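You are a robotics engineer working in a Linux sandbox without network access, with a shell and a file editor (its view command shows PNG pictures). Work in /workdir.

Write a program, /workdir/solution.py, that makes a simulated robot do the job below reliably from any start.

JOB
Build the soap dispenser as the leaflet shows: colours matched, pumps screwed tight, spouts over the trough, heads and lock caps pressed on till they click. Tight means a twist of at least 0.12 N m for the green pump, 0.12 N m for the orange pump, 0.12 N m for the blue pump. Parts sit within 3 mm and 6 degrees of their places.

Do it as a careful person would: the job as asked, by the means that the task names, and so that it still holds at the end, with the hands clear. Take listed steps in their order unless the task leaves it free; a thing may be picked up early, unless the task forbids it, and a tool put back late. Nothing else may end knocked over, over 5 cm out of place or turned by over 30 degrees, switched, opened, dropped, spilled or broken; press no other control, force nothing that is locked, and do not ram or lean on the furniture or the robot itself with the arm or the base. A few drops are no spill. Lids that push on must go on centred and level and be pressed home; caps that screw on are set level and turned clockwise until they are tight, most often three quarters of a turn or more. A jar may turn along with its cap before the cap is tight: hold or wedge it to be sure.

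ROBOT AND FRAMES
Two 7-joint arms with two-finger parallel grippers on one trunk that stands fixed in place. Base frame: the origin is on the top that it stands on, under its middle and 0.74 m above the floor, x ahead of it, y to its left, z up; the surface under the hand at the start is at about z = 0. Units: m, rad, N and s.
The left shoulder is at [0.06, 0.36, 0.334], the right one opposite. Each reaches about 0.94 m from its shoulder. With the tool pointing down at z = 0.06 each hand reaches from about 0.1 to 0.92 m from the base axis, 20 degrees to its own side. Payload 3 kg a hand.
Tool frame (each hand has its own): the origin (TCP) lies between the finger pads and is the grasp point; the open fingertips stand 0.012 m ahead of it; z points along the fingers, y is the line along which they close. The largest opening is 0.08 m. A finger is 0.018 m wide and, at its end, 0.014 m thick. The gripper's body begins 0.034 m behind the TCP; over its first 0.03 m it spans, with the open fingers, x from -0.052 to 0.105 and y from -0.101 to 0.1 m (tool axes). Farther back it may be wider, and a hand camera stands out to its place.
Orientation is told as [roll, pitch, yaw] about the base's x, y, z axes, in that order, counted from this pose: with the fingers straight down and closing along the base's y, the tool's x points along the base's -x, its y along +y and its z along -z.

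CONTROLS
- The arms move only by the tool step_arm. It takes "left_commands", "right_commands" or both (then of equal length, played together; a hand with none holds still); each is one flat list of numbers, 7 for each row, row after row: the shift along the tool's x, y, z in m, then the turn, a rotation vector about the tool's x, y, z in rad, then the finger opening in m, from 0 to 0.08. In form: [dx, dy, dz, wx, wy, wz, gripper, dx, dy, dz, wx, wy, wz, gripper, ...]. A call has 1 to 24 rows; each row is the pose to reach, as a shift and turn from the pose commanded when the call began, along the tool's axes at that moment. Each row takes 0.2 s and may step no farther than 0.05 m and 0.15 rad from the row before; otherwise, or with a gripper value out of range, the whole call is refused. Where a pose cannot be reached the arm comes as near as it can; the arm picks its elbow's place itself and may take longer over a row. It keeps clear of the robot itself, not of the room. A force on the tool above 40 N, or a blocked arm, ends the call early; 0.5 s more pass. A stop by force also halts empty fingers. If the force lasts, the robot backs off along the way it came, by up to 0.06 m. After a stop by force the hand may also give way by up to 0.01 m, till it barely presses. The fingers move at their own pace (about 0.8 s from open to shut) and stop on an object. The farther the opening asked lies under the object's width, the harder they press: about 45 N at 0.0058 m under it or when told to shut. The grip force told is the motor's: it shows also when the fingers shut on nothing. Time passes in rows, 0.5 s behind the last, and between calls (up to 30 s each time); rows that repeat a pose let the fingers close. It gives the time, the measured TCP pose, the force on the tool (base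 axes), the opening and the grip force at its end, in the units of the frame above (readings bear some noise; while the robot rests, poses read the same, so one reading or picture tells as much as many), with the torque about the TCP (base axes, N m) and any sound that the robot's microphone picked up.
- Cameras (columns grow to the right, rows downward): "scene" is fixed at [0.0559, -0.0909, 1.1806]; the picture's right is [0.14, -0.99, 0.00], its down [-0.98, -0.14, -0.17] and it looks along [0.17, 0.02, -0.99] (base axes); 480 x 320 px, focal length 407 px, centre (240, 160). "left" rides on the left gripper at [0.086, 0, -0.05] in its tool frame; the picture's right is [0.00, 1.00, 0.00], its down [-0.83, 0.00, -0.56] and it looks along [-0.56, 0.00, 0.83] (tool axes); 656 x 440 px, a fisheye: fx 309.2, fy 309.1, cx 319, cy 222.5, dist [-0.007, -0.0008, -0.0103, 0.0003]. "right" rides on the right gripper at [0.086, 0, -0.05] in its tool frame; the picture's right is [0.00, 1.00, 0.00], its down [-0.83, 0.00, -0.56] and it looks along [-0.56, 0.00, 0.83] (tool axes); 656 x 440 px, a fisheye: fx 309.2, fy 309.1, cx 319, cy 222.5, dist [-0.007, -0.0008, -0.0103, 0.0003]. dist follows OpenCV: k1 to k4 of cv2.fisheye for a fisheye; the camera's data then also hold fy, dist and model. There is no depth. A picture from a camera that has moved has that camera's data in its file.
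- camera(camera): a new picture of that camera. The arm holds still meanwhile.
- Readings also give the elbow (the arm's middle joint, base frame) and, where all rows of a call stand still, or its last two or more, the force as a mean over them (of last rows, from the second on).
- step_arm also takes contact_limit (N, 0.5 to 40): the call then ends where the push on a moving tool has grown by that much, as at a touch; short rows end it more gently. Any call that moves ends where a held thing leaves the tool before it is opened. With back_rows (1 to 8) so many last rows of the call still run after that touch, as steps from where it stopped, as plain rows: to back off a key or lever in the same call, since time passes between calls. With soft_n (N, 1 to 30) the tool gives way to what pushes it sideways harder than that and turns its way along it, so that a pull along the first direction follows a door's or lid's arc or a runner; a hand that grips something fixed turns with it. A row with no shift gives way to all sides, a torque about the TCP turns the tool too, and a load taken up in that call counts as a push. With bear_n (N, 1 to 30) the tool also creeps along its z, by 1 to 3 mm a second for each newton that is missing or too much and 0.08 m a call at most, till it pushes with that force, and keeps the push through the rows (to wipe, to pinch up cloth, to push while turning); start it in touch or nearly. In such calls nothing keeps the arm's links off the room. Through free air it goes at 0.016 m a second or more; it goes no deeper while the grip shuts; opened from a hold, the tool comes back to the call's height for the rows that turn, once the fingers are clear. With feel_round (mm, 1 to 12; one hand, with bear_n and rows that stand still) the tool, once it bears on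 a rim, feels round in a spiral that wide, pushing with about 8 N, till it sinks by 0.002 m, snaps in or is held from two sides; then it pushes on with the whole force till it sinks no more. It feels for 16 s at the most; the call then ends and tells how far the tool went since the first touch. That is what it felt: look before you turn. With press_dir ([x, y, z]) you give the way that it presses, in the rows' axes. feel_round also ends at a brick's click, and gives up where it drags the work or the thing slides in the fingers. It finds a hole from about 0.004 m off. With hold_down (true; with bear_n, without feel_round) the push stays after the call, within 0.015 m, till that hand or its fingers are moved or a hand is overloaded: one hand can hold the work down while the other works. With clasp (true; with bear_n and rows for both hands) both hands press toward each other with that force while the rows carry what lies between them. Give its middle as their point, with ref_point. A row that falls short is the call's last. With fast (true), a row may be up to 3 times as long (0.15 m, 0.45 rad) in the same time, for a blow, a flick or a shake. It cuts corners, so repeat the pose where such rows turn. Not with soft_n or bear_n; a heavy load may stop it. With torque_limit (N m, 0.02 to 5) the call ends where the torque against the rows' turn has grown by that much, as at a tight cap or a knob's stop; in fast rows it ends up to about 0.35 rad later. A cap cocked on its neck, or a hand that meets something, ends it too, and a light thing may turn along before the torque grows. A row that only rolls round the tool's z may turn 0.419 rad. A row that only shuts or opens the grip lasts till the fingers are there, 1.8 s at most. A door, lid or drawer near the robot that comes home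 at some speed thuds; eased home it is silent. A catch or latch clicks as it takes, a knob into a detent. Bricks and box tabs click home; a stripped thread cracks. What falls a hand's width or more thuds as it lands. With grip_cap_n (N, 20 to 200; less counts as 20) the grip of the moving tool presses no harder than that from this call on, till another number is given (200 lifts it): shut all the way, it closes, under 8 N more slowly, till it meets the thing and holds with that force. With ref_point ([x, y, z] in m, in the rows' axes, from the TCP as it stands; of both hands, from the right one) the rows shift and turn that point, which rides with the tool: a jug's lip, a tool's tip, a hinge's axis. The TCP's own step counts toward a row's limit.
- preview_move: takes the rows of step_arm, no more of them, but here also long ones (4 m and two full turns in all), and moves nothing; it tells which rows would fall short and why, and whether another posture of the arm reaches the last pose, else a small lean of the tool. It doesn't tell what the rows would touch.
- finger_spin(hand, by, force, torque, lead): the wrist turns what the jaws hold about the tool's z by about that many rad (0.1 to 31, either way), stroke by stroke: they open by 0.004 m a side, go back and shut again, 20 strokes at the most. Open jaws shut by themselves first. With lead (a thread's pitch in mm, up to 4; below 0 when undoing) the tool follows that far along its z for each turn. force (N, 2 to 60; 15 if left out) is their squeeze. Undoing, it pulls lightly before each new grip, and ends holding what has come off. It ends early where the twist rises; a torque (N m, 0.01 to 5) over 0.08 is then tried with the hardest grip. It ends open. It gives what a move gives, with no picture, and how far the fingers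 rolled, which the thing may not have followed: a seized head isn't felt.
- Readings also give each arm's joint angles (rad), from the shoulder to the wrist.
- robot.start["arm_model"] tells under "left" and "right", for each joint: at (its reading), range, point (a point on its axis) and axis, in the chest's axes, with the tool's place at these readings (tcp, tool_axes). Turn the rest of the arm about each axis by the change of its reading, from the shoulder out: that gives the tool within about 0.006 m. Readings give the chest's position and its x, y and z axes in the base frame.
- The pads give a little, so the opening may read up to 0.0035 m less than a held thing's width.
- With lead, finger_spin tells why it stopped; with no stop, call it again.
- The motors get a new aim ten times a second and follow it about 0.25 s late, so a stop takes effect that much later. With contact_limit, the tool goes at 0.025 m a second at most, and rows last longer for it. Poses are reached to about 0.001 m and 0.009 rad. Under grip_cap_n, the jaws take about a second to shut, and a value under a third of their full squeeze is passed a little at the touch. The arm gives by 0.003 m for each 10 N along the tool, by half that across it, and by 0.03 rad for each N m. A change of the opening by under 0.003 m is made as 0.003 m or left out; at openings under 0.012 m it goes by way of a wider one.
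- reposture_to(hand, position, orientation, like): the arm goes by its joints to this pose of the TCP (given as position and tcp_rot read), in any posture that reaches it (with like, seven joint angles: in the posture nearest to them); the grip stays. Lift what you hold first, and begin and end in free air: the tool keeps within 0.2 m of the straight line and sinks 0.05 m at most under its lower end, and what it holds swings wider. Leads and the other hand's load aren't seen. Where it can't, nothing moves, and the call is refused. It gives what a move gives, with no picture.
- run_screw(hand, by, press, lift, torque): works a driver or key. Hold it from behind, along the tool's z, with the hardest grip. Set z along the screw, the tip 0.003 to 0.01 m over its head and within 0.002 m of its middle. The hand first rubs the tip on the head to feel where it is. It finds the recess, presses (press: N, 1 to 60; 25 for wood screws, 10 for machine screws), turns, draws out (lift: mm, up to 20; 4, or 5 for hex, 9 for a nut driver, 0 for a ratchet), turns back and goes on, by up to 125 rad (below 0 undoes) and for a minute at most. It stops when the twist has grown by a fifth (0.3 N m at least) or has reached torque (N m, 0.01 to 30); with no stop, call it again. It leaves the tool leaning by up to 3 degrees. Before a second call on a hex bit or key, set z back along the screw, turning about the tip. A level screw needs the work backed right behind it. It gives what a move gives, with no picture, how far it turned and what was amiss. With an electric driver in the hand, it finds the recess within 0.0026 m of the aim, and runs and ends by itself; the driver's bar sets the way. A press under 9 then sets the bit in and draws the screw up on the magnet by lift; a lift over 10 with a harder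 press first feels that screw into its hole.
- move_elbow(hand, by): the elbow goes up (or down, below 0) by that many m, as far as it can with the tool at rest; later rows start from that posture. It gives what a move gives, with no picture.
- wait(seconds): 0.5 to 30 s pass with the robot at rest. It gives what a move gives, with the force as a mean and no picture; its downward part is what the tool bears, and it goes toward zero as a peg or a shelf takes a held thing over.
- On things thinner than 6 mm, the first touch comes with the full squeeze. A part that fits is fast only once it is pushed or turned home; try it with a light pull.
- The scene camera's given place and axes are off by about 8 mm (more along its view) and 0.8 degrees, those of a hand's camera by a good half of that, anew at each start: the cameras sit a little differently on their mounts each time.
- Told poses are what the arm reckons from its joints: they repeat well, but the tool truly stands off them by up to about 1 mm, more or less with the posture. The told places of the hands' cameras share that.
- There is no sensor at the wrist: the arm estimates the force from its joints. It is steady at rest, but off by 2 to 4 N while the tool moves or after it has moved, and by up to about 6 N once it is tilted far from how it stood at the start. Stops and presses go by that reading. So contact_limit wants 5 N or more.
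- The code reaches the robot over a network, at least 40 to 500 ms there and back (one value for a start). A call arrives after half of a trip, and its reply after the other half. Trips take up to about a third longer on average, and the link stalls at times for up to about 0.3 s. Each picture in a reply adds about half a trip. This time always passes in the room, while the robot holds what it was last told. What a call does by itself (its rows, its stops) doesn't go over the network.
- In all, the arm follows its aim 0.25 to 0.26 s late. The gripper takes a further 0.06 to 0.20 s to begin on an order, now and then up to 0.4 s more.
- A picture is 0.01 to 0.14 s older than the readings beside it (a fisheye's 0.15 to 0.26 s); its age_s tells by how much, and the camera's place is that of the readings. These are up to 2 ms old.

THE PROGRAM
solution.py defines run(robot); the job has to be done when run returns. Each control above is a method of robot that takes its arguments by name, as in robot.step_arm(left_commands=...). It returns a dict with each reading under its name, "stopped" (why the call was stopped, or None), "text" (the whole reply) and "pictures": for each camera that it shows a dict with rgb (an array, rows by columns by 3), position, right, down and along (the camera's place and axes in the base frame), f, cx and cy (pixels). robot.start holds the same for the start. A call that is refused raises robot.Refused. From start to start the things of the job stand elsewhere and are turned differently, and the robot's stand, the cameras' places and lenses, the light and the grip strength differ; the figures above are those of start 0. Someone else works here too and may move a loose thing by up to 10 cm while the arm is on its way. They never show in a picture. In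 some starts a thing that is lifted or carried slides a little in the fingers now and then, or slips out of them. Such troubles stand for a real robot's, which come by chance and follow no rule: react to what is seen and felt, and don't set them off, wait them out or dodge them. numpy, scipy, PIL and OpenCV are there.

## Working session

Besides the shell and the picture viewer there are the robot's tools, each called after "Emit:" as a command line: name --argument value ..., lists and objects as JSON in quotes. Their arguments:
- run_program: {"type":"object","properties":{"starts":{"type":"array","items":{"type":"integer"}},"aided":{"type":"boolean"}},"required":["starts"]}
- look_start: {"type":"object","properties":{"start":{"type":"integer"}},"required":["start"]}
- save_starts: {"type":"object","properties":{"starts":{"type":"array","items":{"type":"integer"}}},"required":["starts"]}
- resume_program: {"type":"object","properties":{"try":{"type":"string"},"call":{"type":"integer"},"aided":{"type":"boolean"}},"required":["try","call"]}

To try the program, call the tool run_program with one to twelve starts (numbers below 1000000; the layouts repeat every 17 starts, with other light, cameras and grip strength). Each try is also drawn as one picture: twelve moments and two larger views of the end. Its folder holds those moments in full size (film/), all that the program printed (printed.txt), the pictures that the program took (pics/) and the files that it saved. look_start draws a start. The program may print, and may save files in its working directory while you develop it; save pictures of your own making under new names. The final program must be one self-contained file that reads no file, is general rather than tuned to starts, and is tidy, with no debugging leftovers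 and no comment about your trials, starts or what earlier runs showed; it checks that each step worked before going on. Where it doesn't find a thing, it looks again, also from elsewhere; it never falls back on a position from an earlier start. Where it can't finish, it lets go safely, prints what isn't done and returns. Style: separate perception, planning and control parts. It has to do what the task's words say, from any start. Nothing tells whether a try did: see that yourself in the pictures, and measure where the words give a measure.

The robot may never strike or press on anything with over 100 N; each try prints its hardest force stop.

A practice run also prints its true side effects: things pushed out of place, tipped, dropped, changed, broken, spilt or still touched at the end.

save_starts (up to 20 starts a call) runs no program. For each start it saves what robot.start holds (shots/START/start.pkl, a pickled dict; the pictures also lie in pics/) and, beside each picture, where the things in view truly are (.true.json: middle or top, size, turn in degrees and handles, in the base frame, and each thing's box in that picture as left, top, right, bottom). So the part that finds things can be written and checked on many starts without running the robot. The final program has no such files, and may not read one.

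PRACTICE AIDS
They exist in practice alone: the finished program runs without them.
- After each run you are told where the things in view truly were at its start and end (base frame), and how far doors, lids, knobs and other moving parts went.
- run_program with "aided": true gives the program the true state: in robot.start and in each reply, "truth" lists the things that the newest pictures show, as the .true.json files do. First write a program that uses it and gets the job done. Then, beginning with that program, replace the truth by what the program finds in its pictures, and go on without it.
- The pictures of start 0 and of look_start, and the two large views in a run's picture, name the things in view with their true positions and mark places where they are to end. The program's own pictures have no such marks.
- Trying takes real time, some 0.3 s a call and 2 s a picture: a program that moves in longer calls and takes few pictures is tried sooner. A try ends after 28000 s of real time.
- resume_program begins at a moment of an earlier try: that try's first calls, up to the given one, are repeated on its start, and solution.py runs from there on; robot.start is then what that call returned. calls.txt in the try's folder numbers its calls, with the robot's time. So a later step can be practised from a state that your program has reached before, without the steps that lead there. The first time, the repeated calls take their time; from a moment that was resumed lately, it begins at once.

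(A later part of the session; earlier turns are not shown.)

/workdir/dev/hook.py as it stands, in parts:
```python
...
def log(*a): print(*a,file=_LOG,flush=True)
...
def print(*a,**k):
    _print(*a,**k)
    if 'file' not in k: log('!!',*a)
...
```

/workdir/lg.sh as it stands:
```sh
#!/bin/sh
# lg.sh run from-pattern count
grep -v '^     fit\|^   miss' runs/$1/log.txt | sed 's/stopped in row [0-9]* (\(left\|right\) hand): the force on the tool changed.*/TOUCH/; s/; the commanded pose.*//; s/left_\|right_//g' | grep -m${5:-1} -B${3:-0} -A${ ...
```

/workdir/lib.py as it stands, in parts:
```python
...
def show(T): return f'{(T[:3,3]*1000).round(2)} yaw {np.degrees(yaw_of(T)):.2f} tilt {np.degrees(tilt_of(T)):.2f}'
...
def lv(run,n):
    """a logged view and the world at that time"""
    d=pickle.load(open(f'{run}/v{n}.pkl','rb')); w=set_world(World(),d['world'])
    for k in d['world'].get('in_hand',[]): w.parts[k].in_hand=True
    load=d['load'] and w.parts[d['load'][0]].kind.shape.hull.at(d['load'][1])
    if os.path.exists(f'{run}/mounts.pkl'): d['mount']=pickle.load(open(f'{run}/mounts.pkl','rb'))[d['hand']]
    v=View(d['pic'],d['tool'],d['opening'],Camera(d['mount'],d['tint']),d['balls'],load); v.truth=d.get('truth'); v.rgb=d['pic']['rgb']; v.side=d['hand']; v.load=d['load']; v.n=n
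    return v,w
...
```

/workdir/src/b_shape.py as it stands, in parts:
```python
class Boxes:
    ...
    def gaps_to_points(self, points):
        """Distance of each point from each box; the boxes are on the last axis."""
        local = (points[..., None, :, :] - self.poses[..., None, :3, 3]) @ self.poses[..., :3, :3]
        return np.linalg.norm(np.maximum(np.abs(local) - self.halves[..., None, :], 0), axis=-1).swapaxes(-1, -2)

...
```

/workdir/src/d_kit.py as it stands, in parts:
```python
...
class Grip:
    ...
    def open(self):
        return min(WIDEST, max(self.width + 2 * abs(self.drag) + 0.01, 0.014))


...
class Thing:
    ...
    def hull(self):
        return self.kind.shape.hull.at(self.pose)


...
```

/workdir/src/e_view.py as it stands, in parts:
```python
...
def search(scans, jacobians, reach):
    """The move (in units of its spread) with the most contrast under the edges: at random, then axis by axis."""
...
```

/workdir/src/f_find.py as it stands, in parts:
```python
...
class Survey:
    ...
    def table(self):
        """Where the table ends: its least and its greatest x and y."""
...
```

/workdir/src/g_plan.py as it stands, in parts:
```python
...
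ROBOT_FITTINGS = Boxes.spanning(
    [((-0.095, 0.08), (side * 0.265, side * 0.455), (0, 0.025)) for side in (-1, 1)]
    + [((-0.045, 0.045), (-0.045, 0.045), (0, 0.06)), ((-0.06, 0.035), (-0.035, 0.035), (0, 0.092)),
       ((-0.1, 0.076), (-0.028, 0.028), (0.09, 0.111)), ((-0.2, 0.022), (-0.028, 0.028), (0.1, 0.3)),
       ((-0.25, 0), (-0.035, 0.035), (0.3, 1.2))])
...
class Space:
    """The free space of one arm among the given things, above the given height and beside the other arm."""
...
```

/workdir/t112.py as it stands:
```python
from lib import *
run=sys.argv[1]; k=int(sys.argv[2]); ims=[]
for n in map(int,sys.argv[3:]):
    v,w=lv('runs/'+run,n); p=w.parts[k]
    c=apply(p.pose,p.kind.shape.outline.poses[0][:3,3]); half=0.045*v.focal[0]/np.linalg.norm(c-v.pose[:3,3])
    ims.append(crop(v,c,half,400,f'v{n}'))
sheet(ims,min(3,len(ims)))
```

Emit:
run_program --starts '[81,82,83,84]' --aided true

```text
start 81: the program ran to its end; ended at 3405 s after 2111 calls; force stops 2, the hardest at 40 N; side effects: none; picture: runs/040_start81/film.png
truly, at the start (base frame, m): dispenser stand middle [0.294, 0.168, 0.054], turned -88.0 degrees; green square bottle middle [0.447, 0.514, 0.051], turned 83.0 degrees; green name plate middle [0.218, 0.394, 0.022], turned -92.0 degrees; orange square bottle middle [0.382, 0.438, 0.051], turned 113.0 degrees; orange name plate middle [0.221, 0.464, 0.022], turned -92.0 degrees; blue square bottle middle [0.108, 0.54, 0.051], turned -24.0 degrees; blue name plate middle [0.223, 0.534, 0.022], turned -92.0 degrees; lock bar middle [0.456, 0.213, 0.015], turned -96.0 degrees; drip trough middle [0.334, 0.648, 0.009], turned 88.0 degrees; green pump middle [0.359, -0.242, 0.076], turned -87.0 degrees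; green pump head middle [0.481, -0.156, 0.01], turned 10.0 degrees; orange pump middle [0.351, -0.102, 0.076], turned -87.0 degrees; orange pump head middle [0.323, -0.323, 0.01], turned 78.0 degrees; blue pump middle [0.355, -0.172, 0.076], turned -87.0 degrees; blue pump head middle [0.167, -0.014, 0.01], turned 135.0 degrees; lock cap middle [0.185, 0.208, 0.01], turned -41.0 degrees
truly, at the end (base frame, m): dispenser stand middle [0.29, 0.087, 0.054], turned -88.0 degrees; green square bottle middle [0.314, 0.154, 0.061], turned -90.0 degrees; green name plate middle [0.279, 0.152, 0.026], turned 92.0 degrees; orange square bottle middle [0.317, 0.088, 0.061], turned 92.0 degrees; orange name plate middle [0.28, 0.086, 0.026], turned 92.0 degrees; blue square bottle middle [0.318, 0.022, 0.061], turned -179.0 degrees; blue name plate middle [0.282, 0.021, 0.026], turned -88.0 degrees; lock bar middle [0.317, 0.087, 0.095], turned -88.0 degrees; drip trough middle [0.254, 0.086, 0.019], turned -88.0 degrees; green pump middle [0.314, 0.154, 0.086], turned 3.0 degrees; green pump head middle [0.45, -0.037, 0.01], turned 21.0 degrees; orange pump middle [0.317, 0.088, 0.086], turned -42.0 degrees; orange pump head middle [0.297, 0.087, 0.136], turned -89.0 degrees; blue pump middle [0.318, 0.022, 0.086], turned -137.0 degrees; blue pump head middle [0.298, 0.021, 0.136], turned -88.0 degrees; lock cap middle [0.313, 0.201, 0.108], turned 37.0 degrees
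orange name plate: the orange name plate has slipped out of the fingers
trough: the stand is not where it was
orange bottle: the orange bottle has slipped out of the fingers
orange bottle: the lock bar has slipped out of the fingers
orange bottle: no hand can get at it
orange bottle: the orange bottle has slipped out of the fingers
lock bar: the lock bar has slipped out of the fingers
lock cap: the lock cap has slipped out of the fingers
lock cap: the lock cap is not where it should be
lock cap: the lock cap is not where it should be
blue pump: the blue pump has slipped out of the fingers
green pump head: the green pump head has slipped out of the fingers
green pump head: no hand can get at it
green pump head: no hand can get at it
green pump head: no hand can get at it
green pump head: no hand can get at it
not done: green pump head

start 82: the program ran to its end; ended at 4041 s after 2341 calls; force stops 0; side effects: none; picture: runs/040_start82/film.png
truly, at the start (base frame, m): dispenser stand middle [0.309, 0.141, 0.054], turned -93.0 degrees; green square bottle middle [0.441, 0.486, 0.051], turned -52.0 degrees; green name plate middle [0.209, 0.395, 0.022], turned -96.0 degrees; orange square bottle middle [0.145, 0.208, 0.051], turned 110.0 degrees; orange name plate middle [0.216, 0.465, 0.022], turned -96.0 degrees; blue square bottle middle [0.514, 0.568, 0.051], turned -119.0 degrees; lock bar middle [0.435, 0.157, 0.015], turned -94.0 degrees; drip trough middle [0.391, 0.35, 0.009], turned -5.0 degrees; green pump middle [0.395, -0.213, 0.076], turned -90.0 degrees; green pump head middle [0.489, -0.184, 0.01], turned -179.0 degrees; orange pump middle [0.394, -0.073, 0.076], turned -90.0 degrees; orange pump head middle [0.2,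 -0.068, 0.01], turned -78.0 degrees; blue pump middle [0.394, -0.143, 0.076], turned -90.0 degrees; blue pump head middle [0.178, 0.103, 0.01], turned 138.0 degrees; lock cap middle [0.322, -0.12, 0.01], turned 110.0 degrees; lock cap middle [0.229, 0.321, 0.01], turned -114.0 degrees
truly, at the end (base frame, m): dispenser stand middle [0.309, 0.141, 0.054], turned -93.0 degrees; green square bottle middle [0.339, 0.206, 0.061], turned 175.0 degrees; green name plate middle [0.303, 0.208, 0.026], turned 88.0 degrees; orange square bottle middle [0.382, 0.428, 0.051], turned 180.0 degrees; orange name plate middle [0.299, 0.142, 0.026], turned 86.0 degrees; blue square bottle middle [0.332, 0.074, 0.061], turned 87.0 degrees; blue name plate middle [0.33, 0.657, 0.002], turned 135.0 degrees; lock bar middle [0.336, 0.14, 0.095], turned -93.0 degrees; drip trough middle [0.273, 0.144, 0.019], turned -93.0 degrees; green pump middle [0.339, 0.206, 0.086], turned -28.0 degrees; green pump head middle [0.429, -0.123, 0.013], turned 74.0 degrees; orange pump middle [0.394, -0.073, 0.076], turned -90.0 degrees; orange pump head middle [0.2, -0.068, 0.01], turned -78.0 degrees; blue pump middle [0.332, 0.074, 0.086], turned -48.0 degrees; blue pump head middle [0.312, 0.075, 0.136], turned -93.0 degrees; lock cap middle [0.329, 0.027, 0.108], turned -57.0 degrees
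green name plate: the lock bar has slipped out of the fingers
blue name plate: the blue name plate has slipped out of the fingers
blue name plate: the blue name plate is not where it should be
blue name plate: the blue name plate is not where it should be
blue name plate: the blue name plate is not where it should be
blue name plate: the blue name plate is not where it should be
orange bottle: the orange bottle has slipped out of the fingers
orange bottle: the lock cap has slipped out of the fingers
orange bottle: something is in the way
orange bottle: something is in the way
orange bottle: something is in the way
blue bottle: something is in the way
blue bottle: something is in the way
lock cap: no hand can get at it
lock cap: no hand can get at it
lock cap: no hand can get at it
lock cap: no hand can get at it
lock cap: no hand can get at it
green pump: the green pump has slipped out of the fingers
green pump head: the green pump head has slipped out of the fingers
green pump head: no hand can get at it
green pump head: no hand can get at it
green pump head: no hand can get at it
green pump head: no hand can get at it
not done: blue name plate, orange bottle, lock cap, orange pump, green pump head, orange pump head

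start 83: the program ran to its end; ended at 3230 s after 1788 calls; force stops 0; side effects: none; picture: runs/040_start83/film.png
truly, at the start (base frame, m): dispenser stand middle [0.305, -0.179, 0.054], turned -101.0 degrees; green square bottle middle [0.12, 0.196, 0.051], turned 162.0 degrees; green name plate middle [0.233, 0.09, 0.022], turned -91.0 degrees; orange square bottle middle [0.463, 0.204, 0.051], turned -127.0 degrees; orange name plate middle [0.235, 0.16, 0.022], turned -91.0 degrees; blue square bottle middle [0.413, 0.286, 0.051], turned -70.0 degrees; blue name plate middle [0.236, 0.23, 0.022], turned -91.0 degrees; lock bar middle [0.467, -0.083, 0.015], turned -89.0 degrees; drip trough middle [0.312, 0.134, 0.009], turned 99.0 degrees; green pump middle [0.356, -0.555, 0.076], turned -94.0 degrees; orange pump middle [0.365, -0.415, 0.076], turned -94.0 degrees; orange pump head middle [0.493, -0.312, 0.01], turned -134.0 degrees; blue pump middle [0.36, -0.485, 0.076], turned -94.0 degrees; blue pump head middle [0.099, -0.117, 0.01], turned -46.0 degrees; lock cap middle [0.225, -0.006, 0.01], turned -63.0 degrees; lock cap middle [0.111, -0.012, 0.01], turned -137.0 degrees
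truly, at the end (base frame, m): dispenser stand middle [0.306, -0.179, 0.054], turned -101.0 degrees; green square bottle middle [0.345, -0.119, 0.061], turned -11.0 degrees; green name plate middle [0.308, -0.112, 0.026], turned 79.0 degrees; orange square bottle middle [0.332, -0.184, 0.061], turned -13.0 degrees; orange name plate middle [0.298, -0.178, 0.026], turned 79.0 degrees; blue square bottle middle [0.319, -0.25, 0.061], turned -11.0 degrees; blue name plate middle [0.284, -0.241, 0.026], turned -101.0 degrees; lock bar middle [0.332, -0.184, 0.095], turned -101.0 degrees; drip trough middle [0.269, -0.172, 0.019], turned 79.0 degrees; green pump middle [0.345, -0.119, 0.086], turned -1.0 degrees; green pump head middle [0.325, -0.115, 0.136], turned -102.0 degrees; orange pump middle [0.332, -0.184, 0.086], turned -77.0 degrees; orange pump head middle [0.312, -0.18, 0.136], turned -101.0 degrees; blue pump middle [0.319, -0.25, 0.086], turned 116.0 degrees; blue pump head middle [0.299, -0.246, 0.136], turned -102.0 degrees; lock cap middle [0.354, -0.074, 0.108], turned 11.0 degrees
green name plate: the green name plate has slipped out of the fingers
orange name plate: it does not sit well
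orange name plate: it does not sit well
trough: the trough has slipped out of the fingers
green bottle: the green bottle has slipped out of the fingers
lock bar: the lock bar is not where it should be
lock cap: the lock cap has slipped out of the fingers
blue pump: the blue pump has slipped out of the fingers
blue pump: the stand is not where it was
blue pump: the stand is not where it was
green pump head: the green pump head has slipped out of the fingers
the dispenser is built

start 84: the program ran to its end; ended at 5637 s after 3017 calls; force stops 0; side effects: none; picture: runs/040_start84/film.png
truly, at the start (base frame, m): dispenser stand middle [0.33, 0.25, 0.054], turned -95.0 degrees; green square bottle middle [0.295, 0.683, 0.051], turned 65.0 degrees; green name plate middle [0.096, 0.497, 0.022], turned -122.0 degrees; orange square bottle middle [0.403, 0.635, 0.051], turned 99.0 degrees; orange name plate middle [0.134, 0.556, 0.022], turned -122.0 degrees; blue square bottle middle [0.576, 0.564, 0.051], turned -42.0 degrees; blue name plate middle [0.171, 0.615, 0.022], turned -122.0 degrees; lock bar middle [0.457, 0.247, 0.015], turned -93.0 degrees; drip trough middle [0.41, 0.494, 0.009], turned -59.0 degrees; green pump middle [0.349, -0.083, 0.076], turned -94.0 degrees; green pump head middle [0.49, -0.009, 0.01], turned -157.0 degrees; orange pump middle [0.359, 0.056, 0.076], turned -94.0 degrees; orange pump head middle [0.157, 0.122, 0.01], turned -25.0 degrees; blue pump middle [0.354, -0.013, 0.076], turned -94.0 degrees; blue pump head middle [0.173, 0.262, 0.01], turned -160.0 degrees; lock cap middle [0.113, 0.218, 0.01], turned 2.0 degrees
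truly, at the end (base frame, m): dispenser stand middle [0.334, 0.258, 0.054], turned -95.0 degrees; green square bottle middle [0.366, 0.322, 0.061], turned -95.0 degrees; green name plate middle [0.331, 0.324, 0.026], turned 86.0 degrees; orange square bottle middle [0.361, 0.256, 0.065], turned -5.0 degrees; orange name plate middle [0.325, 0.26, 0.026], turned 85.0 degrees; blue square bottle middle [0.355, 0.19, 0.061], turned -95.0 degrees; lock bar middle [0.361, 0.256, 0.099], turned -95.0 degrees; drip trough middle [0.298, 0.261, 0.019], turned 85.0 degrees; green pump middle [0.349, -0.083, 0.076], turned -94.0 degrees; green pump head middle [0.49, -0.009, 0.01], turned -157.0 degrees; orange pump middle [0.359, 0.056, 0.076], turned -94.0 degrees; orange pump head middle [0.157, 0.122, 0.01], turned -25.0 degrees; blue pump middle [0.355, -0.014, 0.076], turned -94.0 degrees; blue pump head middle [0.173, 0.262, 0.01], turned -160.0 degrees; lock cap middle [0.113, 0.218, 0.01], turned 2.0 degrees; lock cap middle [0.214, 0.332, 0.01], turned 7.0 degrees
green name plate: the lock bar has slipped out of the fingers
green name plate: the lock bar has slipped out of the fingers
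blue name plate: the blue name plate has slipped out of the fingers
blue name plate: no hand can get at it
blue name plate: no hand can get at it
blue name plate: no hand can get at it
blue name plate: no hand can get at it
trough: the trough is not where it should be
orange bottle: it does not go into its seat
blue bottle: the blue bottle has slipped out of the fingers
lock bar: the fingers missed it
lock bar: it does not go into its seat
lock bar: it does not sit well
lock bar: it does not sit well
lock bar: it does not sit well
lock bar: it does not sit well
lock bar: it does not sit well
lock bar: it does not sit well
lock bar: it does not sit well
lock bar: it does not sit well
lock bar: it does not sit well
lock bar: it does not sit well
lock bar: it does not get to its seat
lock bar: it does not sit well
lock bar: it does not sit well
lock bar: it does not sit well
lock bar: it does not sit well
lock bar: the lock bar has slipped out of the fingers
lock bar: it does not sit well
lock bar: it does not sit well
lock bar: it does not sit well
lock bar: it does not sit well
lock bar: it does not sit well
lock bar: it does not sit well
lock bar: it does not sit well
lock bar: it does not sit well
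lock bar: it does not sit well
lock bar: it does not sit well
lock bar: it does not get to its seat
not done: blue name plate, lock bar, lock cap, lock cap, green pump, orange pump, blue pump, green pump head, orange pump head, blue pump head
```

```bash
cd /workdir; for r in 81 82 84; do echo == $r; grep "INJECT\|fallen\|^locate.*doubt \['" runs/040_start$r/log.txt | sed 's/name //; s/pump head/head/g; s/moved.*//; s/askew=//' | cut -c1-150 | awk '{k=$1$2$3; if(k==p){c++} else c=0; p=k; if(c<2) print}' | head -48; done
```

```text
== 81
   INJECT orange plate [431.3 633.9 259.9|-13.6 -52.0 119.5]
   fallen orange plate [440.3 641.0 2.0|68.9 -69.9 -69.9] 0.62/637 False T[0.2, -0.0, 0.3] yaw-0.2 tilt90/90
   INJECT orange bottle [317.0 78.8 134.5|-0.0 -0.1 -88.9]
   fallen orange bottle [379.3 36.1 22.7|1.9 126.4 126.4] 0.55/834 False T[-0.2, 0.3, -0.1] yaw-1.3 tilt90/90
   INJECT lock bar [443.7 214.2 138.7|0.2 -0.0 84.2]
   fallen lock bar [443.7 214.2 12.0|0.0 0.0 84.3] 0.89/1423 False T[-0.3, 0.6, 0.0] yaw-0.3 tilt0/0
   fallen orange bottle [401.1 479.7 22.7|39.8 102.5 102.5] 0.66/794 False T[0.1, 0.3, 0.8] yaw2.4 tilt90/90
   fallen lock bar [580.4 -337.3 0.0|0.0 0.0 45.2] 0.91/1578 False T[-0.1, 0.5, 0.0] yaw-0.2 tilt0/0
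   INJECT lock cap [82.1 68.8 135.2|-0.0 0.1 -150.0]
   fallen lock cap [72.5 83.4 9.4|88.7 17.8 17.8] 0.64/394 False T[267.8, 98.6, -23.8] yaw0.0 tilt0/90
   fallen lock cap [574.2 -295.0 9.4|41.6 101.0 101.0] 0.63/550 False T[0.1, -0.4, 0.1] yaw0.0 tilt90/90
locate 11 18 doubt ['lock cap'] 
locate 12 20 doubt ['lock cap'] 
   fallen lock cap [574.4 -295.4 9.4|41.1 101.4 101.4] 0.68/484 False T[0.4, -0.5, 0.2] yaw0.0 tilt90/90
   INJECT blue pump [318.7 20.4 226.0|0.1 0.1 -118.2]
   fallen blue pump [319.9 19.9 109.7|6.1 16.6 -86.6] 0.69/776 True T[0.7, -0.0, -0.5] yaw0.0 tilt16/16
   INJECT green head [455.8 51.3 184.8|11.5 23.8 49.5]
   fallen green head [457.2 -55.8 19.5|177.0 32.5 -0.0] 0.63/985 False T[-0.0, 0.4, -0.5] yaw0.2 tilt180/180
== 82
   INJECT lock bar [419.5 -412.2 140.1|-0.1 -0.0 0.2]
   fallen lock bar [419.7 -413.0 0.0|-0.0 -0.0 -179.9] 0.96/1564 False T[-0.3, -0.0, 0.0] yaw-0.1 tilt0/0
   INJECT blue plate [580.7 284.9 187.0|-26.2 -21.4 68.5]
   fallen blue plate [511.9 323.9 2.0|11.4 121.6 121.6] 0.80/612 False T[-1.0, -0.0, 0.5] yaw-0.3 tilt90/90
   fallen blue plate [317.5 645.6 2.0|42.2 100.4 100.4] 0.86/704 False T[0.1, -0.0, 0.2] yaw0.6 tilt90/90
   INJECT orange bottle [149.9 193.6 133.9|-0.1 0.0 111.2]
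   fallen orange bottle [123.8 133.8 22.7|31.4 109.1 109.1] 0.65/758 False T[0.4, 0.3, 0.8] yaw-5.9 tilt90/90
   INJECT lock cap [257.3 258.6 188.0|-8.3 0.3 175.6]
   fallen lock cap [170.5 400.2 9.4|49.8 -93.4 -93.4] 0.63/510 False T[347.3, 0.6, -425.6] yaw0.0 tilt0/90
locate 11 14 doubt ['lock cap'] 
locate 12 16 doubt ['lock cap'] 
   fallen lock cap [155.6 411.2 9.4|82.5 42.6 42.6] 0.69/430 False T[-336.5, 0.5, 433.8] yaw0.0 tilt0/90
locate 17 14 doubt ['lock cap'] 
locate 18 16 doubt ['lock cap'] 
   fallen lock cap [155.6 411.5 9.4|82.7 42.1 42.1] 0.60/436 False T[0.2, -0.4, -1.9] yaw0.0 tilt88/90
locate 19 20 doubt ['lock cap'] 
locate 20 14 doubt ['lock cap'] 
   INJECT green pump [400.8 -207.5 203.3|-0.2 -0.0 44.8]
   fallen green pump [393.7 -211.9 90.0|0.0 0.0 60.0] 0.67/867 False T[0.1, -0.3, 0.6] yaw0.0 tilt0/0
locate 22 18 doubt ['lock cap'] 
locate 23 20 doubt ['lock cap'] 
   fallen lock cap [156.1 411.8 9.4|83.0 41.2 41.2] 0.68/440 False T[-0.3, -0.4, -2.0] yaw0.0 tilt88/90
   INJECT green head [489.4 -203.5 135.2|-0.0 0.2 -178.0]
   fallen green head [412.8 -138.2 18.6|106.7 4.5 112.5] 0.61/769 True T[-0.1, 0.5, 1.2] yaw-16.9 tilt90/84
locate 25 18 doubt ['lock cap'] 
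   fallen green head [413.3 -138.1 19.6|112.0 2.3 109.0] 0.62/756 True
locate 26 24 doubt ['lock cap'] 
   fallen green head [413.3 -138.1 19.6|111.9 2.1 109.1] 0.63/756 True
   fallen lock cap [168.5 414.0 9.4|86.3 -30.0 -30.0] 0.65/478 False T[-0.8, -0.5, -0.2] yaw0.0 tilt88/90
   fallen green head [413.3 -138.0 19.7|113.2 0.9 107.4] 0.68/713 True T[-0.6, 0.5, 0.7] yaw2.0 tilt90/90
   fallen green head [413.9 -138.2 19.9|111.6 0.3 109.6] 0.60/674 True
== 84
   INJECT lock bar [454.5 238.5 134.1|-0.0 0.2 -93.1]
   fallen lock bar [456.2 238.3 12.0|-0.0 -0.0 -93.3] 0.77/1607 False T[0.3, -0.2, 0.0] yaw0.3 tilt0/0
   fallen lock bar [245.0 -50.7 12.0|-1.9 1.9 106.6] 0.84/1562 True T[-0.7, -0.9, -0.0] yaw0.3 tilt178/2
locate 4 18 doubt ['head board'] 
   fallen lock bar [245.0 -50.5 12.1|-2.0 1.6 106.6] 0.79/1531 True T[-0.8, -0.8, -0.1] yaw0.4 tilt178/2
locate 5 24 doubt ['head board'] 
   fallen lock bar [245.0 -50.5 12.1|-2.0 1.6 106.6] 0.79/1531 True T[-0.8, -0.8, -0.1] yaw0.4 tilt178/2
   INJECT blue plate [314.0 175.9 134.9|0.2 -0.0 85.3]
   fallen lock bar [245.8 -50.6 13.6|-2.1 1.8 106.7] 0.74/1784 True T[-0.4, -0.1, -1.6] yaw0.3 tilt178/2
   fallen blue plate [373.8 250.2 25.2|90.0 -60.7 -95.0] 0.88/621 True T[0.9, -2.7, 0.2] yaw-0.9 tilt89/91
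   fallen lock bar [245.8 -50.7 13.6|-2.1 1.9 106.7] 0.74/1784 True T[-0.4, -0.1, -1.7] yaw0.3 tilt178/2
   fallen blue plate [373.9 250.2 25.2|-53.8 -77.8 40.4] 0.81/614 True T[-0.9, 2.6, 0.2] yaw-0.6 tilt89/92
   fallen lock bar [245.4 -50.9 13.0|-1.6 2.4 106.6] 0.85/1639 True T[-0.3, -0.6, -1.0] yaw0.3 tilt178/2
   fallen blue plate [342.2 254.4 25.2|94.2 48.8 83.0] 0.85/620 True T[-0.7, -2.2, 0.0] yaw0.5 tilt89/93
   fallen lock bar [245.9 -50.8 13.7|-2.0 2.1 106.7] 0.76/1791 True T[-0.3, -0.0, -1.7] yaw0.3 tilt178/3
   fallen blue plate [373.9 250.1 24.8|88.8 -61.4 -94.8] 0.80/656 True T[0.7, -2.5, 0.3] yaw-0.4 tilt89/91
   fallen lock bar [245.5 -50.6 12.7|-1.6 -1.8 -73.4] 0.78/1665 True T[0.6, 0.4, -0.7] yaw0.4 tilt178/2
   fallen blue plate [342.1 254.5 26.2|93.5 51.5 81.0] 0.73/720 True T[-1.1, -2.8, 0.3] yaw0.4 tilt89/94
   fallen lock bar [245.3 -50.7 12.6|-1.9 -1.7 -73.4] 0.83/1639 True T[0.5, 0.6, -0.6] yaw0.4 tilt178/2
   fallen blue plate [374.0 250.6 24.1|-54.7 -75.7 43.2] 0.68/672 True T[-0.8, 1.8, 0.2] yaw-0.2 tilt89/90
   fallen lock bar [245.2 -50.7 12.6|-2.4 -1.2 -73.4] 0.80/1722 True T[0.6, 0.6, -0.6] yaw0.4 tilt178/2
   fallen blue plate [374.0 250.3 24.1|-49.7 -73.6 43.9] 0.62/582 True T[-0.8, 3.3, -0.0] yaw0.8 tilt89/86
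   fallen lock bar [245.4 -50.7 12.6|-2.0 -1.6 -73.4] 0.79/1720 True T[0.6, 0.5, -0.6] yaw0.4 tilt178/2
   fallen blue plate [372.9 238.1 13.5|-63.3 -15.4 83.1] 0.42/403 True T[5.8, 7.9, -2.7] yaw9.2 tilt90/59
locate 14 22 doubt ['blue plate'] 
   fallen lock bar [245.4 -50.7 12.6|-2.0 -1.6 -73.4] 0.79/1720 True T[0.6, 0.5, -0.6] yaw0.4 tilt178/2
   fallen blue plate [375.1 246.1 12.4|-68.7 -65.1 67.4] 0.85/426 True T[-0.1, 1.1, 0.1] yaw0.6 tilt90/87
   INJECT blue bottle [350.4 180.6 134.2|-0.0 0.2 -94.9]
   fallen lock bar [245.4 -50.8 12.6|-2.1 -1.5 -73.4] 0.78/1696 True T[0.5, 0.5, -0.6] yaw0.4 tilt178/2
   fallen blue bottle [350.8 181.9 10.8|-0.4 0.2 -96.1] 0.62/962 True T[-0.0, -0.1, -0.8] yaw1.1 tilt0/0
   fallen blue plate [375.1 246.1 12.4|-68.7 -65.1 67.4] 0.00/0 True
locate 16 26 doubt ['blue plate'] 
   fallen lock bar [245.4 -50.8 12.6|-2.1 -1.5 -73.4] 0.78/1696 True T[0.5, 0.5, -0.6] yaw0.4 tilt178/2
   fallen blue plate [324.6 185.2 9.6|-6.4 8.3 -91.1] 0.53/169 True
   fallen lock bar [245.4 -50.8 12.6|-1.7 2.2 106.6] 0.79/1696 True T[-0.5, -0.5, -0.6] yaw0.4 tilt178/2
   fallen blue plate [327.8 185.0 9.4|-1.3 2.7 -91.9] 0.64/170 True
   fallen lock bar [245.8 -50.9 14.0|-1.9 2.5 106.7] 0.76/1791 True T[-0.2, -0.1, -2.0] yaw0.3 tilt178/3
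   fallen blue plate [330.4 198.3 12.6|-9.9 -0.8 -89.2] 0.38/125 True
locate 19 22 doubt ['blue plate'] 
   fallen lock bar [245.8 -50.9 14.0|-1.9 2.5 106.7] 0.77/1791 True T[-0.2, -0.1, -2.0] yaw0.3 tilt178/3
   fallen blue plate [330.4 198.3 12.6|-9.9 -0.8 -89.2] 0.00/0 True
locate 20 26 doubt ['blue plate'] 
   fallen lock bar [245.8 -50.9 14.0|-1.9 2.5 106.7] 0.77/1791 True T[-0.2, -0.1, -2.0] yaw0.3 tilt178/3
   fallen blue plate [330.4 198.3 12.6|-9.9 -0.8 -89.2] 0.00/0 True
locate 21 30 doubt ['blue plate'] 
   fallen blue plate [289.6 160.4 -12.3|-6.6 5.3 -3.3] 0.00/0 True
locate 22 18 doubt ['blue plate'] 
   fallen blue plate [218.7 15.3 -7.5|-19.4 -9.0 21.3] 0.00/0 True
```

```bash
cd /workdir && W=150 ./lg.sh 040_start82 'INJECT blue plate\|INJECT blue name' 0 44 1
```

```text
   INJECT blue name plate [580.7 284.9 187.0|-26.2 -21.4 68.5]
!! blue name plate: the blue name plate has slipped out of the fingers
== t=508.8 recover False
   ** v71 blue name plate [0.223 0.534 0.022] -> [0.516 0.34  0.002] yaw -96.0->-11.0 tilt 90
   fallen blue name plate [511.9 323.9 2.0|11.4 121.6 121.6] 0.80/612 askew=False T[-1.0, -0.0, 0.5] yaw-0.3 tilt90/90
locate 4 18 doubt [] moved ['blue name plate[511.9 323.9 2.0|11.4 121.6 121.6]']
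   recovered t=589.6 cpu=150
== t=589.6 cpu=157 take blue name plate left grip#78 4.0+0.4+0.4 RELAY [380.0 627.5 2.0|-84.9 -35.2 35.2]
       blue name plate True T[-0.5, -0.0, 1.1] yaw0.1 tilt90/90
       blue name plate True T[0.1, -0.0, 1.1] yaw-0.1 tilt90/90
   took True w=0.0307
   hand v91 before T[-0.0, 0.2, 0.7] yaw1.0 tilt90/90 after T[-0.8, 0.6, 0.7] yaw1.0 tilt90/90 d=[0.8 -0.4 -0.0|0.0 0.0 0.0]
   hand v92 before T[-0.6, 0.3, 0.8] yaw0.0 tilt90/90 after T[-0.6, 0.2, 0.8] yaw0.0 tilt90/90 d=[0.0 0.1 -0.0|0.0 0.0 0.0]
     t=652.3 z=12.2 F=[-1.1 -1.5 -0.8] Tz=0.03 w=0.0307  TOUCH
       blue name plate True T[1.3, -0.0, 0.9] yaw-0.5 tilt90/90
== t=658.6 cpu=165 take blue name plate left grip#46 2.2+0.7+0.5 RELAY [340.0 667.5 0.0|0.0 0.0 135.0]
       blue name plate True T[0.3, -0.0, 0.8] yaw-0.9 tilt90/90
       blue name plate True T[0.1, -0.0, 0.4] yaw0.3 tilt90/90
   took True w=0.0426
   hand v96 before T[0.0, 0.0, 0.2] yaw0.1 tilt0/0 after T[0.0, -0.6, -0.2] yaw0.1 tilt0/0 d=[0.0 0.6 0.4|-0.0 0.0 -0.0]
   hand v97 before T[-0.4, -0.7, -0.3] yaw0.1 tilt0/0 after T[-0.4, -0.9, -0.3] yaw0.1 tilt0/0 d=[0.0 0.2 0.1|0.0 -0.0 0.0]
!! blue name plate: the blue name plate is not where it should be
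== t=710.0 recover True
   fallen blue name plate [317.5 645.6 2.0|42.2 100.4 100.4] 0.86/704 askew=False T[0.1, -0.0, 0.2] yaw0.6 tilt90/90
locate 5 18 doubt [] moved []
   recovered t=785.1 cpu=186
== t=785.1 cpu=193 take blue name plate left grip#54 4.0+0.3+0.6 RELAY [380.0 627.5 2.0|-84.9 -35.2 35.2]
       blue name plate True T[-0.0, -0.0, -0.4] yaw0.4 tilt90/90
       blue name plate True T[-0.1, -0.0, -0.7] yaw0.1 tilt90/90
   took True w=0.0426
   hand v119 before T[-0.2, -0.3, -0.7] yaw0.1 tilt90/90 after T[-0.2, -0.4, -1.0] yaw0.1 tilt90/90 d=[0.0 0.1 0.4|0.0 0.0 0.0]
   hand v120 before T[-0.1, 0.0, -1.7] yaw0.1 tilt90/90 after T[-0.1, -0.2, -1.7] yaw0.1 tilt90/90 d=[0.0 0.3 0.0|0.0 -0.0 0.0]
     t=850.6 z=12.2 F=[-0.9 -0.1 -0.8] Tz=0.04 w=0.0426  TOUCH
       blue name plate True T[0.2, -0.0, -1.1] yaw-0.3 tilt90/90
== t=857.0 cpu=199 take blue name plate left grip#46 2.2+0.7+0.6 RELAY [340.0 667.5 0.0|0.0 0.0 135.0]
       blue name plate True T[0.5, -0.0, 0.1] yaw0.1 tilt90/90
       blue name plate True T[0.4, -0.0, 0.1] yaw-0.0 tilt90/90
   took True w=0.0426
   hand v124 before T[0.0, -0.1, 0.1] yaw-0.1 tilt0/0 after T[0.0, -0.7, -0.0] yaw-0.1 tilt0/0 d=[0.0 0.6 0.2|0.0 0.0 -0.0]
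   hand v125 before T[0.1, -0.7, -0.6] yaw-0.1 tilt0/0 after T[0.1, -0.9, -0.7] yaw-0.1 tilt0/0 d=[0.0 0.2 0.1|-0.0 0.0 0.0]
!! blue name plate: the blue name plate is not where it should be
== t=907.8 recover False
   fallen blue name plate [318.8 645.6 2.0|41.5 101.1 101.1] 0.83/682 askew=False T[0.1, -0.0, -0.0] yaw-0.4 tilt90/90
locate 6 18 doubt [] moved []
   recovered t=981.3 cpu=214
```

```bash
cd /workdir && W=150 ./lg.sh 040_start82 'orange bottle: something is in the way' 14 10 1; W=150 ./lg.sh 040_start82 'blue bottle: something is in the way' 9 2 2; grep -n "^locate" runs/040_start81/log.txt | tail -5 | cut -c1-120
```

```text
       lock cap True T[0.4, -0.2, 0.3] yaw0.0 tilt0/0
   took True w=0.0179
   INJECT lock cap [257.3 258.6 188.0|-8.3 0.3 175.6]
!! orange bottle: the lock cap has slipped out of the fingers
== t=1750.6 recover True
   fallen lock cap [170.5 400.2 9.4|49.8 -93.4 -93.4] 0.63/510 askew=False T[347.3, 0.6, -425.6] yaw0.0 tilt0/90
locate 10 18 doubt [] moved ['lock cap[170.5 400.2 9.4|49.8 -93.4 -93.4]']
   recovered t=1827.5 cpu=351
== t=1827.5 cpu=359 take orange bottle left grip#-1 5.2+2.5+0.8 RELAY [380.0 427.5 0.0|0.0 0.0 0.0]
       orange bottle True T[0.1, 0.3, 1.8] yaw-5.7 tilt90/90
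       orange bottle True T[0.1, 0.3, 1.9] yaw-5.7 tilt90/90
   took True w=0.0461
   hand v263 before T[0.7, -0.5, 1.4] yaw0.0 tilt0/0 after T[1.4, -0.5, 1.8] yaw0.0 tilt0/0 d=[-0.8 -0.0 -0.4|-0.0 0.0 -0.0]
     t=1902.9 z=100.1 F=[-1.6  0.3  1.4] Tz=0.01 w=0.0461  stopped in row 12 (left hand): the arm was blocked (forearm on something outside)
!! orange bottle: something is in the way
== t=1902.9 recover False
   seek True [308.6 141.9 0.0|-0.0 -0.0 -93.1] T[0.9, 0.5, 0.5] yaw0.1 tilt0/0
   recovered t=1920.6 cpu=374
   hand v267 before T[1.5, -0.1, 1.7] yaw0.1 tilt0/0 after T[1.6, -0.1, 2.2] yaw0.1 tilt0/0 d=[-0.1 0.0 -0.5|0.0 -0.0 -0.0]
     t=1933.7 z=96.9 F=[-1.9 -0.6  2.1] Tz=0.08 w=0.0461  stopped in row 13 (left hand): the arm was blocked
!! orange bottle: something is in the way
== t=1933.7 recover True
   seek True [308.7 141.0 0.0|-0.0 -0.0 -93.2] T[-0.0, 0.3, 0.5] yaw0.2 tilt0/0
   hand v271 before T[0.9, -0.4, 2.6] yaw0.1 tilt0/0 after T[0.8, -0.4, 2.7] yaw0.1 tilt0/0 d=[0.1 0.0 -0.1|0.0 -0.0 -0.0]
     t=1962.6 z=93.1 F=[ 0.  -0.7  1.7] Tz=0.06 w=0.0461  stopped in row 13 (left hand): the arm was blocked
== t=1933.7 recover True
   seek True [308.7 141.0 0.0|-0.0 -0.0 -93.2] T[-0.0, 0.3, 0.5] yaw0.2 tilt0/0
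   hand v271 before T[0.9, -0.4, 2.6] yaw0.1 tilt0/0 after T[0.8, -0.4, 2.7] yaw0.1 tilt0/0 d=[0.1 0.0 -0.1|0.0 -0.0 -0.0]
     t=1962.6 z=93.1 F=[ 0.  -0.7  1.7] Tz=0.06 w=0.0461  stopped in row 13 (left hand): the arm was blocked
!! orange bottle: something is in the way
== t=1962.6 recover True
   seek True [308.9 141.7 0.0|-0.0 -0.0 -93.3] T[0.7, 0.1, 0.5] yaw0.3 tilt0/0
   hand v275 before T[1.7, -0.3, 2.5] yaw0.2 tilt0/0 after T[1.7, -0.3, 2.4] yaw0.2 tilt0/0 d=[0.0 -0.0 0.0|0.0 0.0 -0.0]
     t=1999.1 z=88.5 F=[-1.5 -1.6  1.2] Tz=-0.06 w=0.0461  stopped in row 14 (left hand): the arm was blocked
!! blue bottle: something is in the way
== t=1999.1 recover False
   seek True [309.2 141.7 0.0|-0.0 -0.0 -93.3] T[0.7, -0.2, 0.5] yaw0.3 tilt0/0
   recovered t=2020.9 cpu=380
   hand v279 before T[1.3, -0.1, 2.7] yaw-0.2 tilt0/0 after T[1.3, -0.1, 2.4] yaw-0.2 tilt0/0 d=[0.0 0.0 0.2|0.0 0.0 -0.0]
     t=2035.7 z=83.2 F=[-0.2 -0.8  2.6] Tz=0.01 w=0.0461  stopped in row 15 (left hand): the arm was blocked
!! blue bottle: something is in the way
== t=2035.7 recover True
   seek True [308.7 141.5 0.0|-0.0 -0.0 -93.2] T[0.5, 0.3, 0.5] yaw0.2 tilt0/0
815:locate 15 18 doubt [] moved ['green pump head[457.2 -55.8 19.5|177.0 32.5 -0.0]']
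819:locate 16 14 doubt [] moved []
823:locate 17 14 doubt [] moved []
827:locate 18 14 doubt [] moved []
831:locate 19 14 doubt [] moved []
```

```bash
cd /workdir && cat > t117.py <<'E'
import re,glob
for f in sorted(glob.glob('runs/0[34][0-9]_*/log.txt')):
    if f<'runs/037': continue
    L=[l for l in open(f).read().split('\n') if not l.startswith('     fit')]
    for i,l in enumerate(L):
        m=re.match(r'== t=.* take (\w+) name plate (left|right) grip#(\S+) .*RELAY \[(\S+) (\S+) 0.0\|',l)
        if m:
            blk=[]
            for l2 in L[i+1:]:
                if l2.startswith('=='): break
                blk.append(l2)
            t=' '.join(blk)
            if 'took True' not in t: continue
            print(f[5:-8],m[3],re.search(r'took True w=(\S+)',t)[1],'touch'*('force on the tool changed' in t.split('took True')[1]),'FELL' if 'not where' in t else 'slip' if 'slipped' in t else 'ok',re.findall(r'after (T\[.*?\] yaw\S+ tilt\S+)',t)[-1:])
E
python3 t117.py; python3 t112.py 040_start82 2 96 97 98 124 125 126
```

```text
037_start60 46 0.0426  slip []
037_start60 45 0.0426 touch ok ['T[0.3, -0.1, -0.3] yaw-0.2 tilt0/0']
037_start60 46 0.0426 touch ok ['T[0.1, -0.3, -0.6] yaw0.0 tilt0/0']
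037_start60 46 0.0426 touch ok ['T[-0.2, -1.6, 0.0] yaw-0.1 tilt1/0']
037_start60 46 0.0429 touch ok ['T[0.8, -1.3, 0.1] yaw0.1 tilt0/0']
037_start60 46 0.0429 touch ok ['T[0.4, -2.0, 0.2] yaw-0.1 tilt0/0']
038_start64 46 0.0425 touch ok ['T[0.1, -1.0, -0.2] yaw-0.2 tilt0/0']
038_start69 1 0.0032 touch ok ['T[-0.0, 0.3, 0.1] yaw0.3 tilt0/0']
038_start69 46 0.0427 touch ok ['T[-0.0, -0.5, -0.3] yaw0.1 tilt0/0']
038_start71 45 0.0428 touch ok ['T[0.3, 1.4, 0.7] yaw-0.2 tilt9/0']
038_start71 45 0.0428  ok []
039_start77 46 0.0426  slip []
040_start81 45 0.0426  ok ['T[-0.1, -0.4, 1.5] yaw0.0 tilt0/0']
040_start82 46 0.0426  FELL ['T[-0.4, -0.9, -0.3] yaw0.1 tilt0/0']
040_start82 46 0.0426  FELL ['T[0.1, -0.9, -0.7] yaw-0.1 tilt0/0']
040_start82 46 0.0426  FELL ['T[0.2, -0.3, -0.9] yaw-0.3 tilt1/0']
040_start82 46 0.0426  FELL ['T[0.3, -0.6, -0.3] yaw-0.2 tilt0/0']
040_start83 46 0.0427  ok ['T[0.0, -1.2, -0.2] yaw0.1 tilt0/0']
```

View /workdir/pics/a.png

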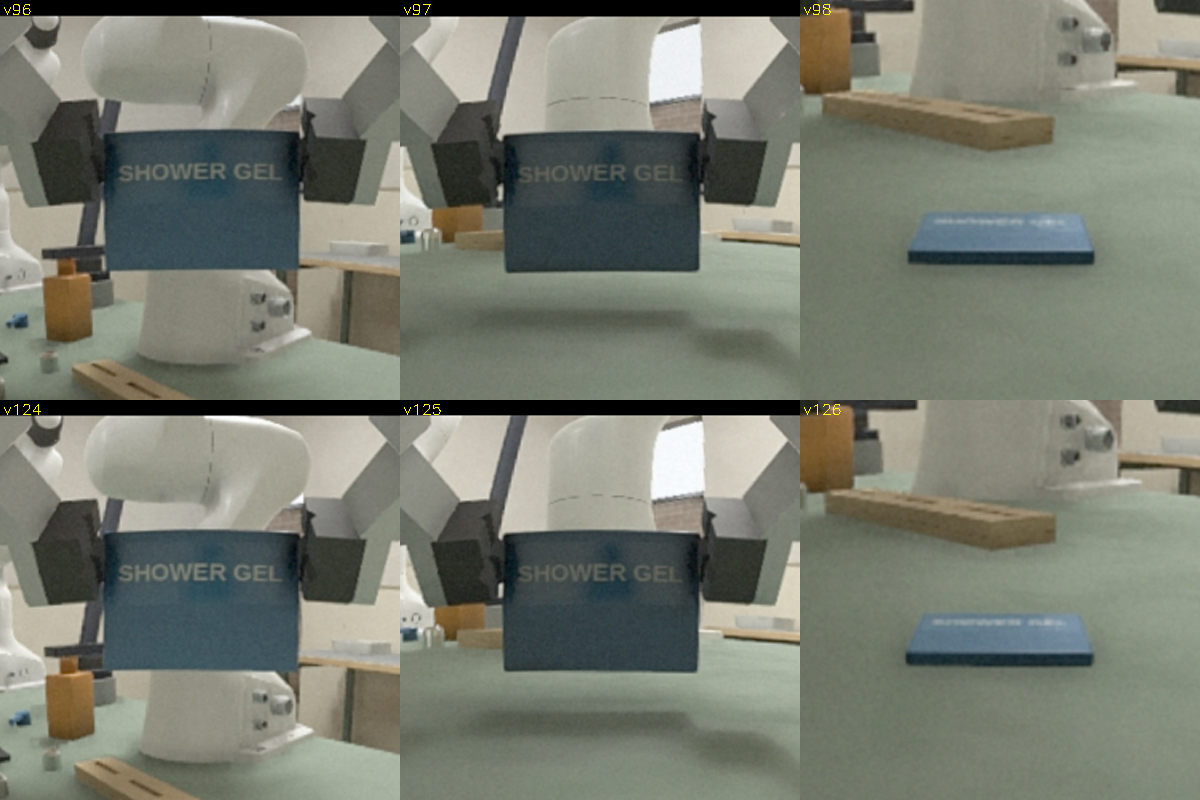

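```bash
cd /workdir && W=150 ./lg.sh 038_start69 'plate left grip#46\|plate right grip#46' 0 22 1; echo; W=150 ./lg.sh 038_start71 'grip#45' 0 8 2; python3 - <<'E'
from lib import *
v,w=lv('runs/040_start82',263); print(show(v.tool),w.table.round(3).tolist())
for n in (263,):
    v,w=lv('runs/040_start82',n)
    B=v.balls[:29]; sp=Space(w,'left',w.things)
    names=['blanket']+['fit']*len(ROBOT_FITTINGS.poses)+['wall']*2+['hand']*12+sum(([str(t)]*len(t.hull.poses) for t in w.things),[])
    for drop in (0,0.05,0.09):
        g=sp.obstacles.gaps_to_points(B[10:,:3]-(0,0,drop))-B[10:,3:4]; i,j=np.unravel_index(g.argmin(),g.shape); print(drop,10+i,B[10+i].round(3),names[j],g.min().round(3))
    print(B[14:].round(3))
E
```

```text
== t=909.4 cpu=504 take orange name plate right grip#46 2.2+0.8+0.5 RELAY [300.0 -260.0 0.0|0.0 0.0 90.0]
       orange name plate True T[-0.2, 0.0, 0.8] yaw-0.6 tilt90/90
       orange name plate True T[0.1, 0.0, 0.8] yaw-0.6 tilt90/90
     t=949.0 z=14.7 F=[-0.7  1.5  0.9] Tz=-0.05 w=0.0536  TOUCH
   took True w=0.0427
   hand v104 before T[0.2, 0.0, 0.2] yaw0.1 tilt0/0 after T[0.2, -0.0, -0.4] yaw0.1 tilt0/0 d=[-0.0 0.1 0.5|0.0 0.0 -0.0]
   hand v105 before T[-0.0, -0.4, -0.2] yaw0.1 tilt0/0 after T[-0.0, -0.5, -0.3] yaw0.1 tilt0/0 d=[-0.0 0.0 0.2|0.0 0.0 -0.0]
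     t=974.9 z=28.1 F=[ 0.1  2.8 -0.1] Tz=0.10 w=0.0427  TOUCH
!! orange name plate: the orange name plate did not stay as it was put
== t=981.5 recover False
   fallen orange name plate [267.6 -258.2 1.6|68.8 69.7 69.5] 0.54/667 askew=True T[-2.0, 0.4, 0.4] yaw-0.5 tilt90/90
locate 5 18 doubt [] moved []
   recovered t=1065.0 cpu=529
== t=1065.0 cpu=544 take orange name plate left grip#-1 4.5+0.1+0.2 RELAY [500.0 660.0 2.0|0.0 127.3 127.3]
       orange name plate True T[2.4, 0.3, -2.8] yaw-0.1 tilt90/90
       orange name plate True T[1.4, 0.2, -2.5] yaw-0.3 tilt90/89
!! orange name plate: the fingers missed it
== t=1112.1 recover True
   ** v127 orange name plate [ 0.284 -0.26   0.002] -> [ 0.289 -0.259  0.002] yaw -90.0->-89.0 tilt 90
   fallen orange name plate [302.3 -257.5 2.0|69.7 -68.6 -68.6] 0.57/644 askew=False T[1.3, -0.0, -2.6] yaw0.1 tilt90/90
locate 6 18 doubt ['green pump'] moved []
locate 7 20 doubt [] moved ['orange name plate[157.2 501.4 6.0|0.0 0.0 90.9]']
   recovered t=1235.7 cpu=578

== t=527.0 cpu=199 take blue name plate right grip#45 2.2+0.5+0.8 RELAY [180.0 170.0 0.0|-0.0 -0.0 -135.0]
       blue name plate True T[-0.5, -0.7, 0.0] yaw-0.9 tilt12/0
       blue name plate True T[-0.7, -0.7, 0.0] yaw-1.1 tilt12/0
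   took True w=0.0428
   hand v80 before T[0.6, -0.1, -2.9] yaw-0.1 tilt9/0 after T[0.6, 1.4, 0.1] yaw-0.1 tilt9/0 d=[-0.0 -1.4 -3.0|0.0 0.0 0.0]
   hand v81 before T[0.3, 1.5, 0.6] yaw-0.2 tilt9/0 after T[0.3, 1.4, 0.7] yaw-0.2 tilt9/0 d=[-0.0 0.1 -0.1|-0.0 0.0 -0.0]
     t=598.3 z=27.3 F=[ 1.3 -1.6 -2.7] Tz=-0.04 w=0.0428  TOUCH
!! blue name plate: the blue name plate did not stay as it was put
== t=604.4 recover False
--
== t=879.2 cpu=330 take blue name plate right grip#45 2.2+1.1+0.7 RELAY [180.0 170.0 0.0|-0.0 -0.0 -135.0]
       blue name plate True T[-0.5, 0.0, 0.3] yaw-0.4 tilt90/90
       blue name plate True T[-0.6, 0.0, 0.1] yaw-0.1 tilt90/90
   took True w=0.0428
!! blue name plate: the right arm finds no free path
== t=945.2 recover False
   seek True [282.0 -279.6 0.0|-0.0 -0.0 -93.5] T[-0.6, -0.1, 0.5] yaw0.5 tilt0/0
   recovered t=974.4 cpu=354
   hand v130 before T[0.4, -0.7, 1.2] yaw-0.2 tilt0/0 after T[0.4, -1.8, 1.3] yaw-0.2 tilt0/0 d=[0.0 1.1 -0.1|-0.0 -0.0 -0.0]
[428.6 427.5 176.7] yaw -179.48 tilt 104.03 [[-0.087, -0.643], [0.743, 0.942]]
0 26 [0.663 0.427 0.235 0.05 ] wall 0.029
0.05 26 [0.663 0.427 0.235 0.05 ] wall 0.029
0.09 26 [0.663 0.427 0.235 0.05 ] wall 0.029
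[[0.301 0.376 0.553 0.058]
 [0.307 0.321 0.551 0.058]
 [0.363 0.358 0.544 0.058]
 [0.425 0.39  0.534 0.06 ]
 [0.462 0.395 0.488 0.06 ]
 [0.493 0.44  0.454 0.05 ]
 [0.524 0.48  0.419 0.038]
 [0.558 0.495 0.378 0.04 ]
 [0.606 0.497 0.32  0.054]
 [0.607 0.447 0.315 0.054]
 [0.608 0.418 0.312 0.054]
 [0.619 0.422 0.268 0.05 ]
 [0.663 0.427 0.235 0.05 ]
 [0.618 0.427 0.224 0.05 ]
 [0.561 0.427 0.21  0.048]]
```

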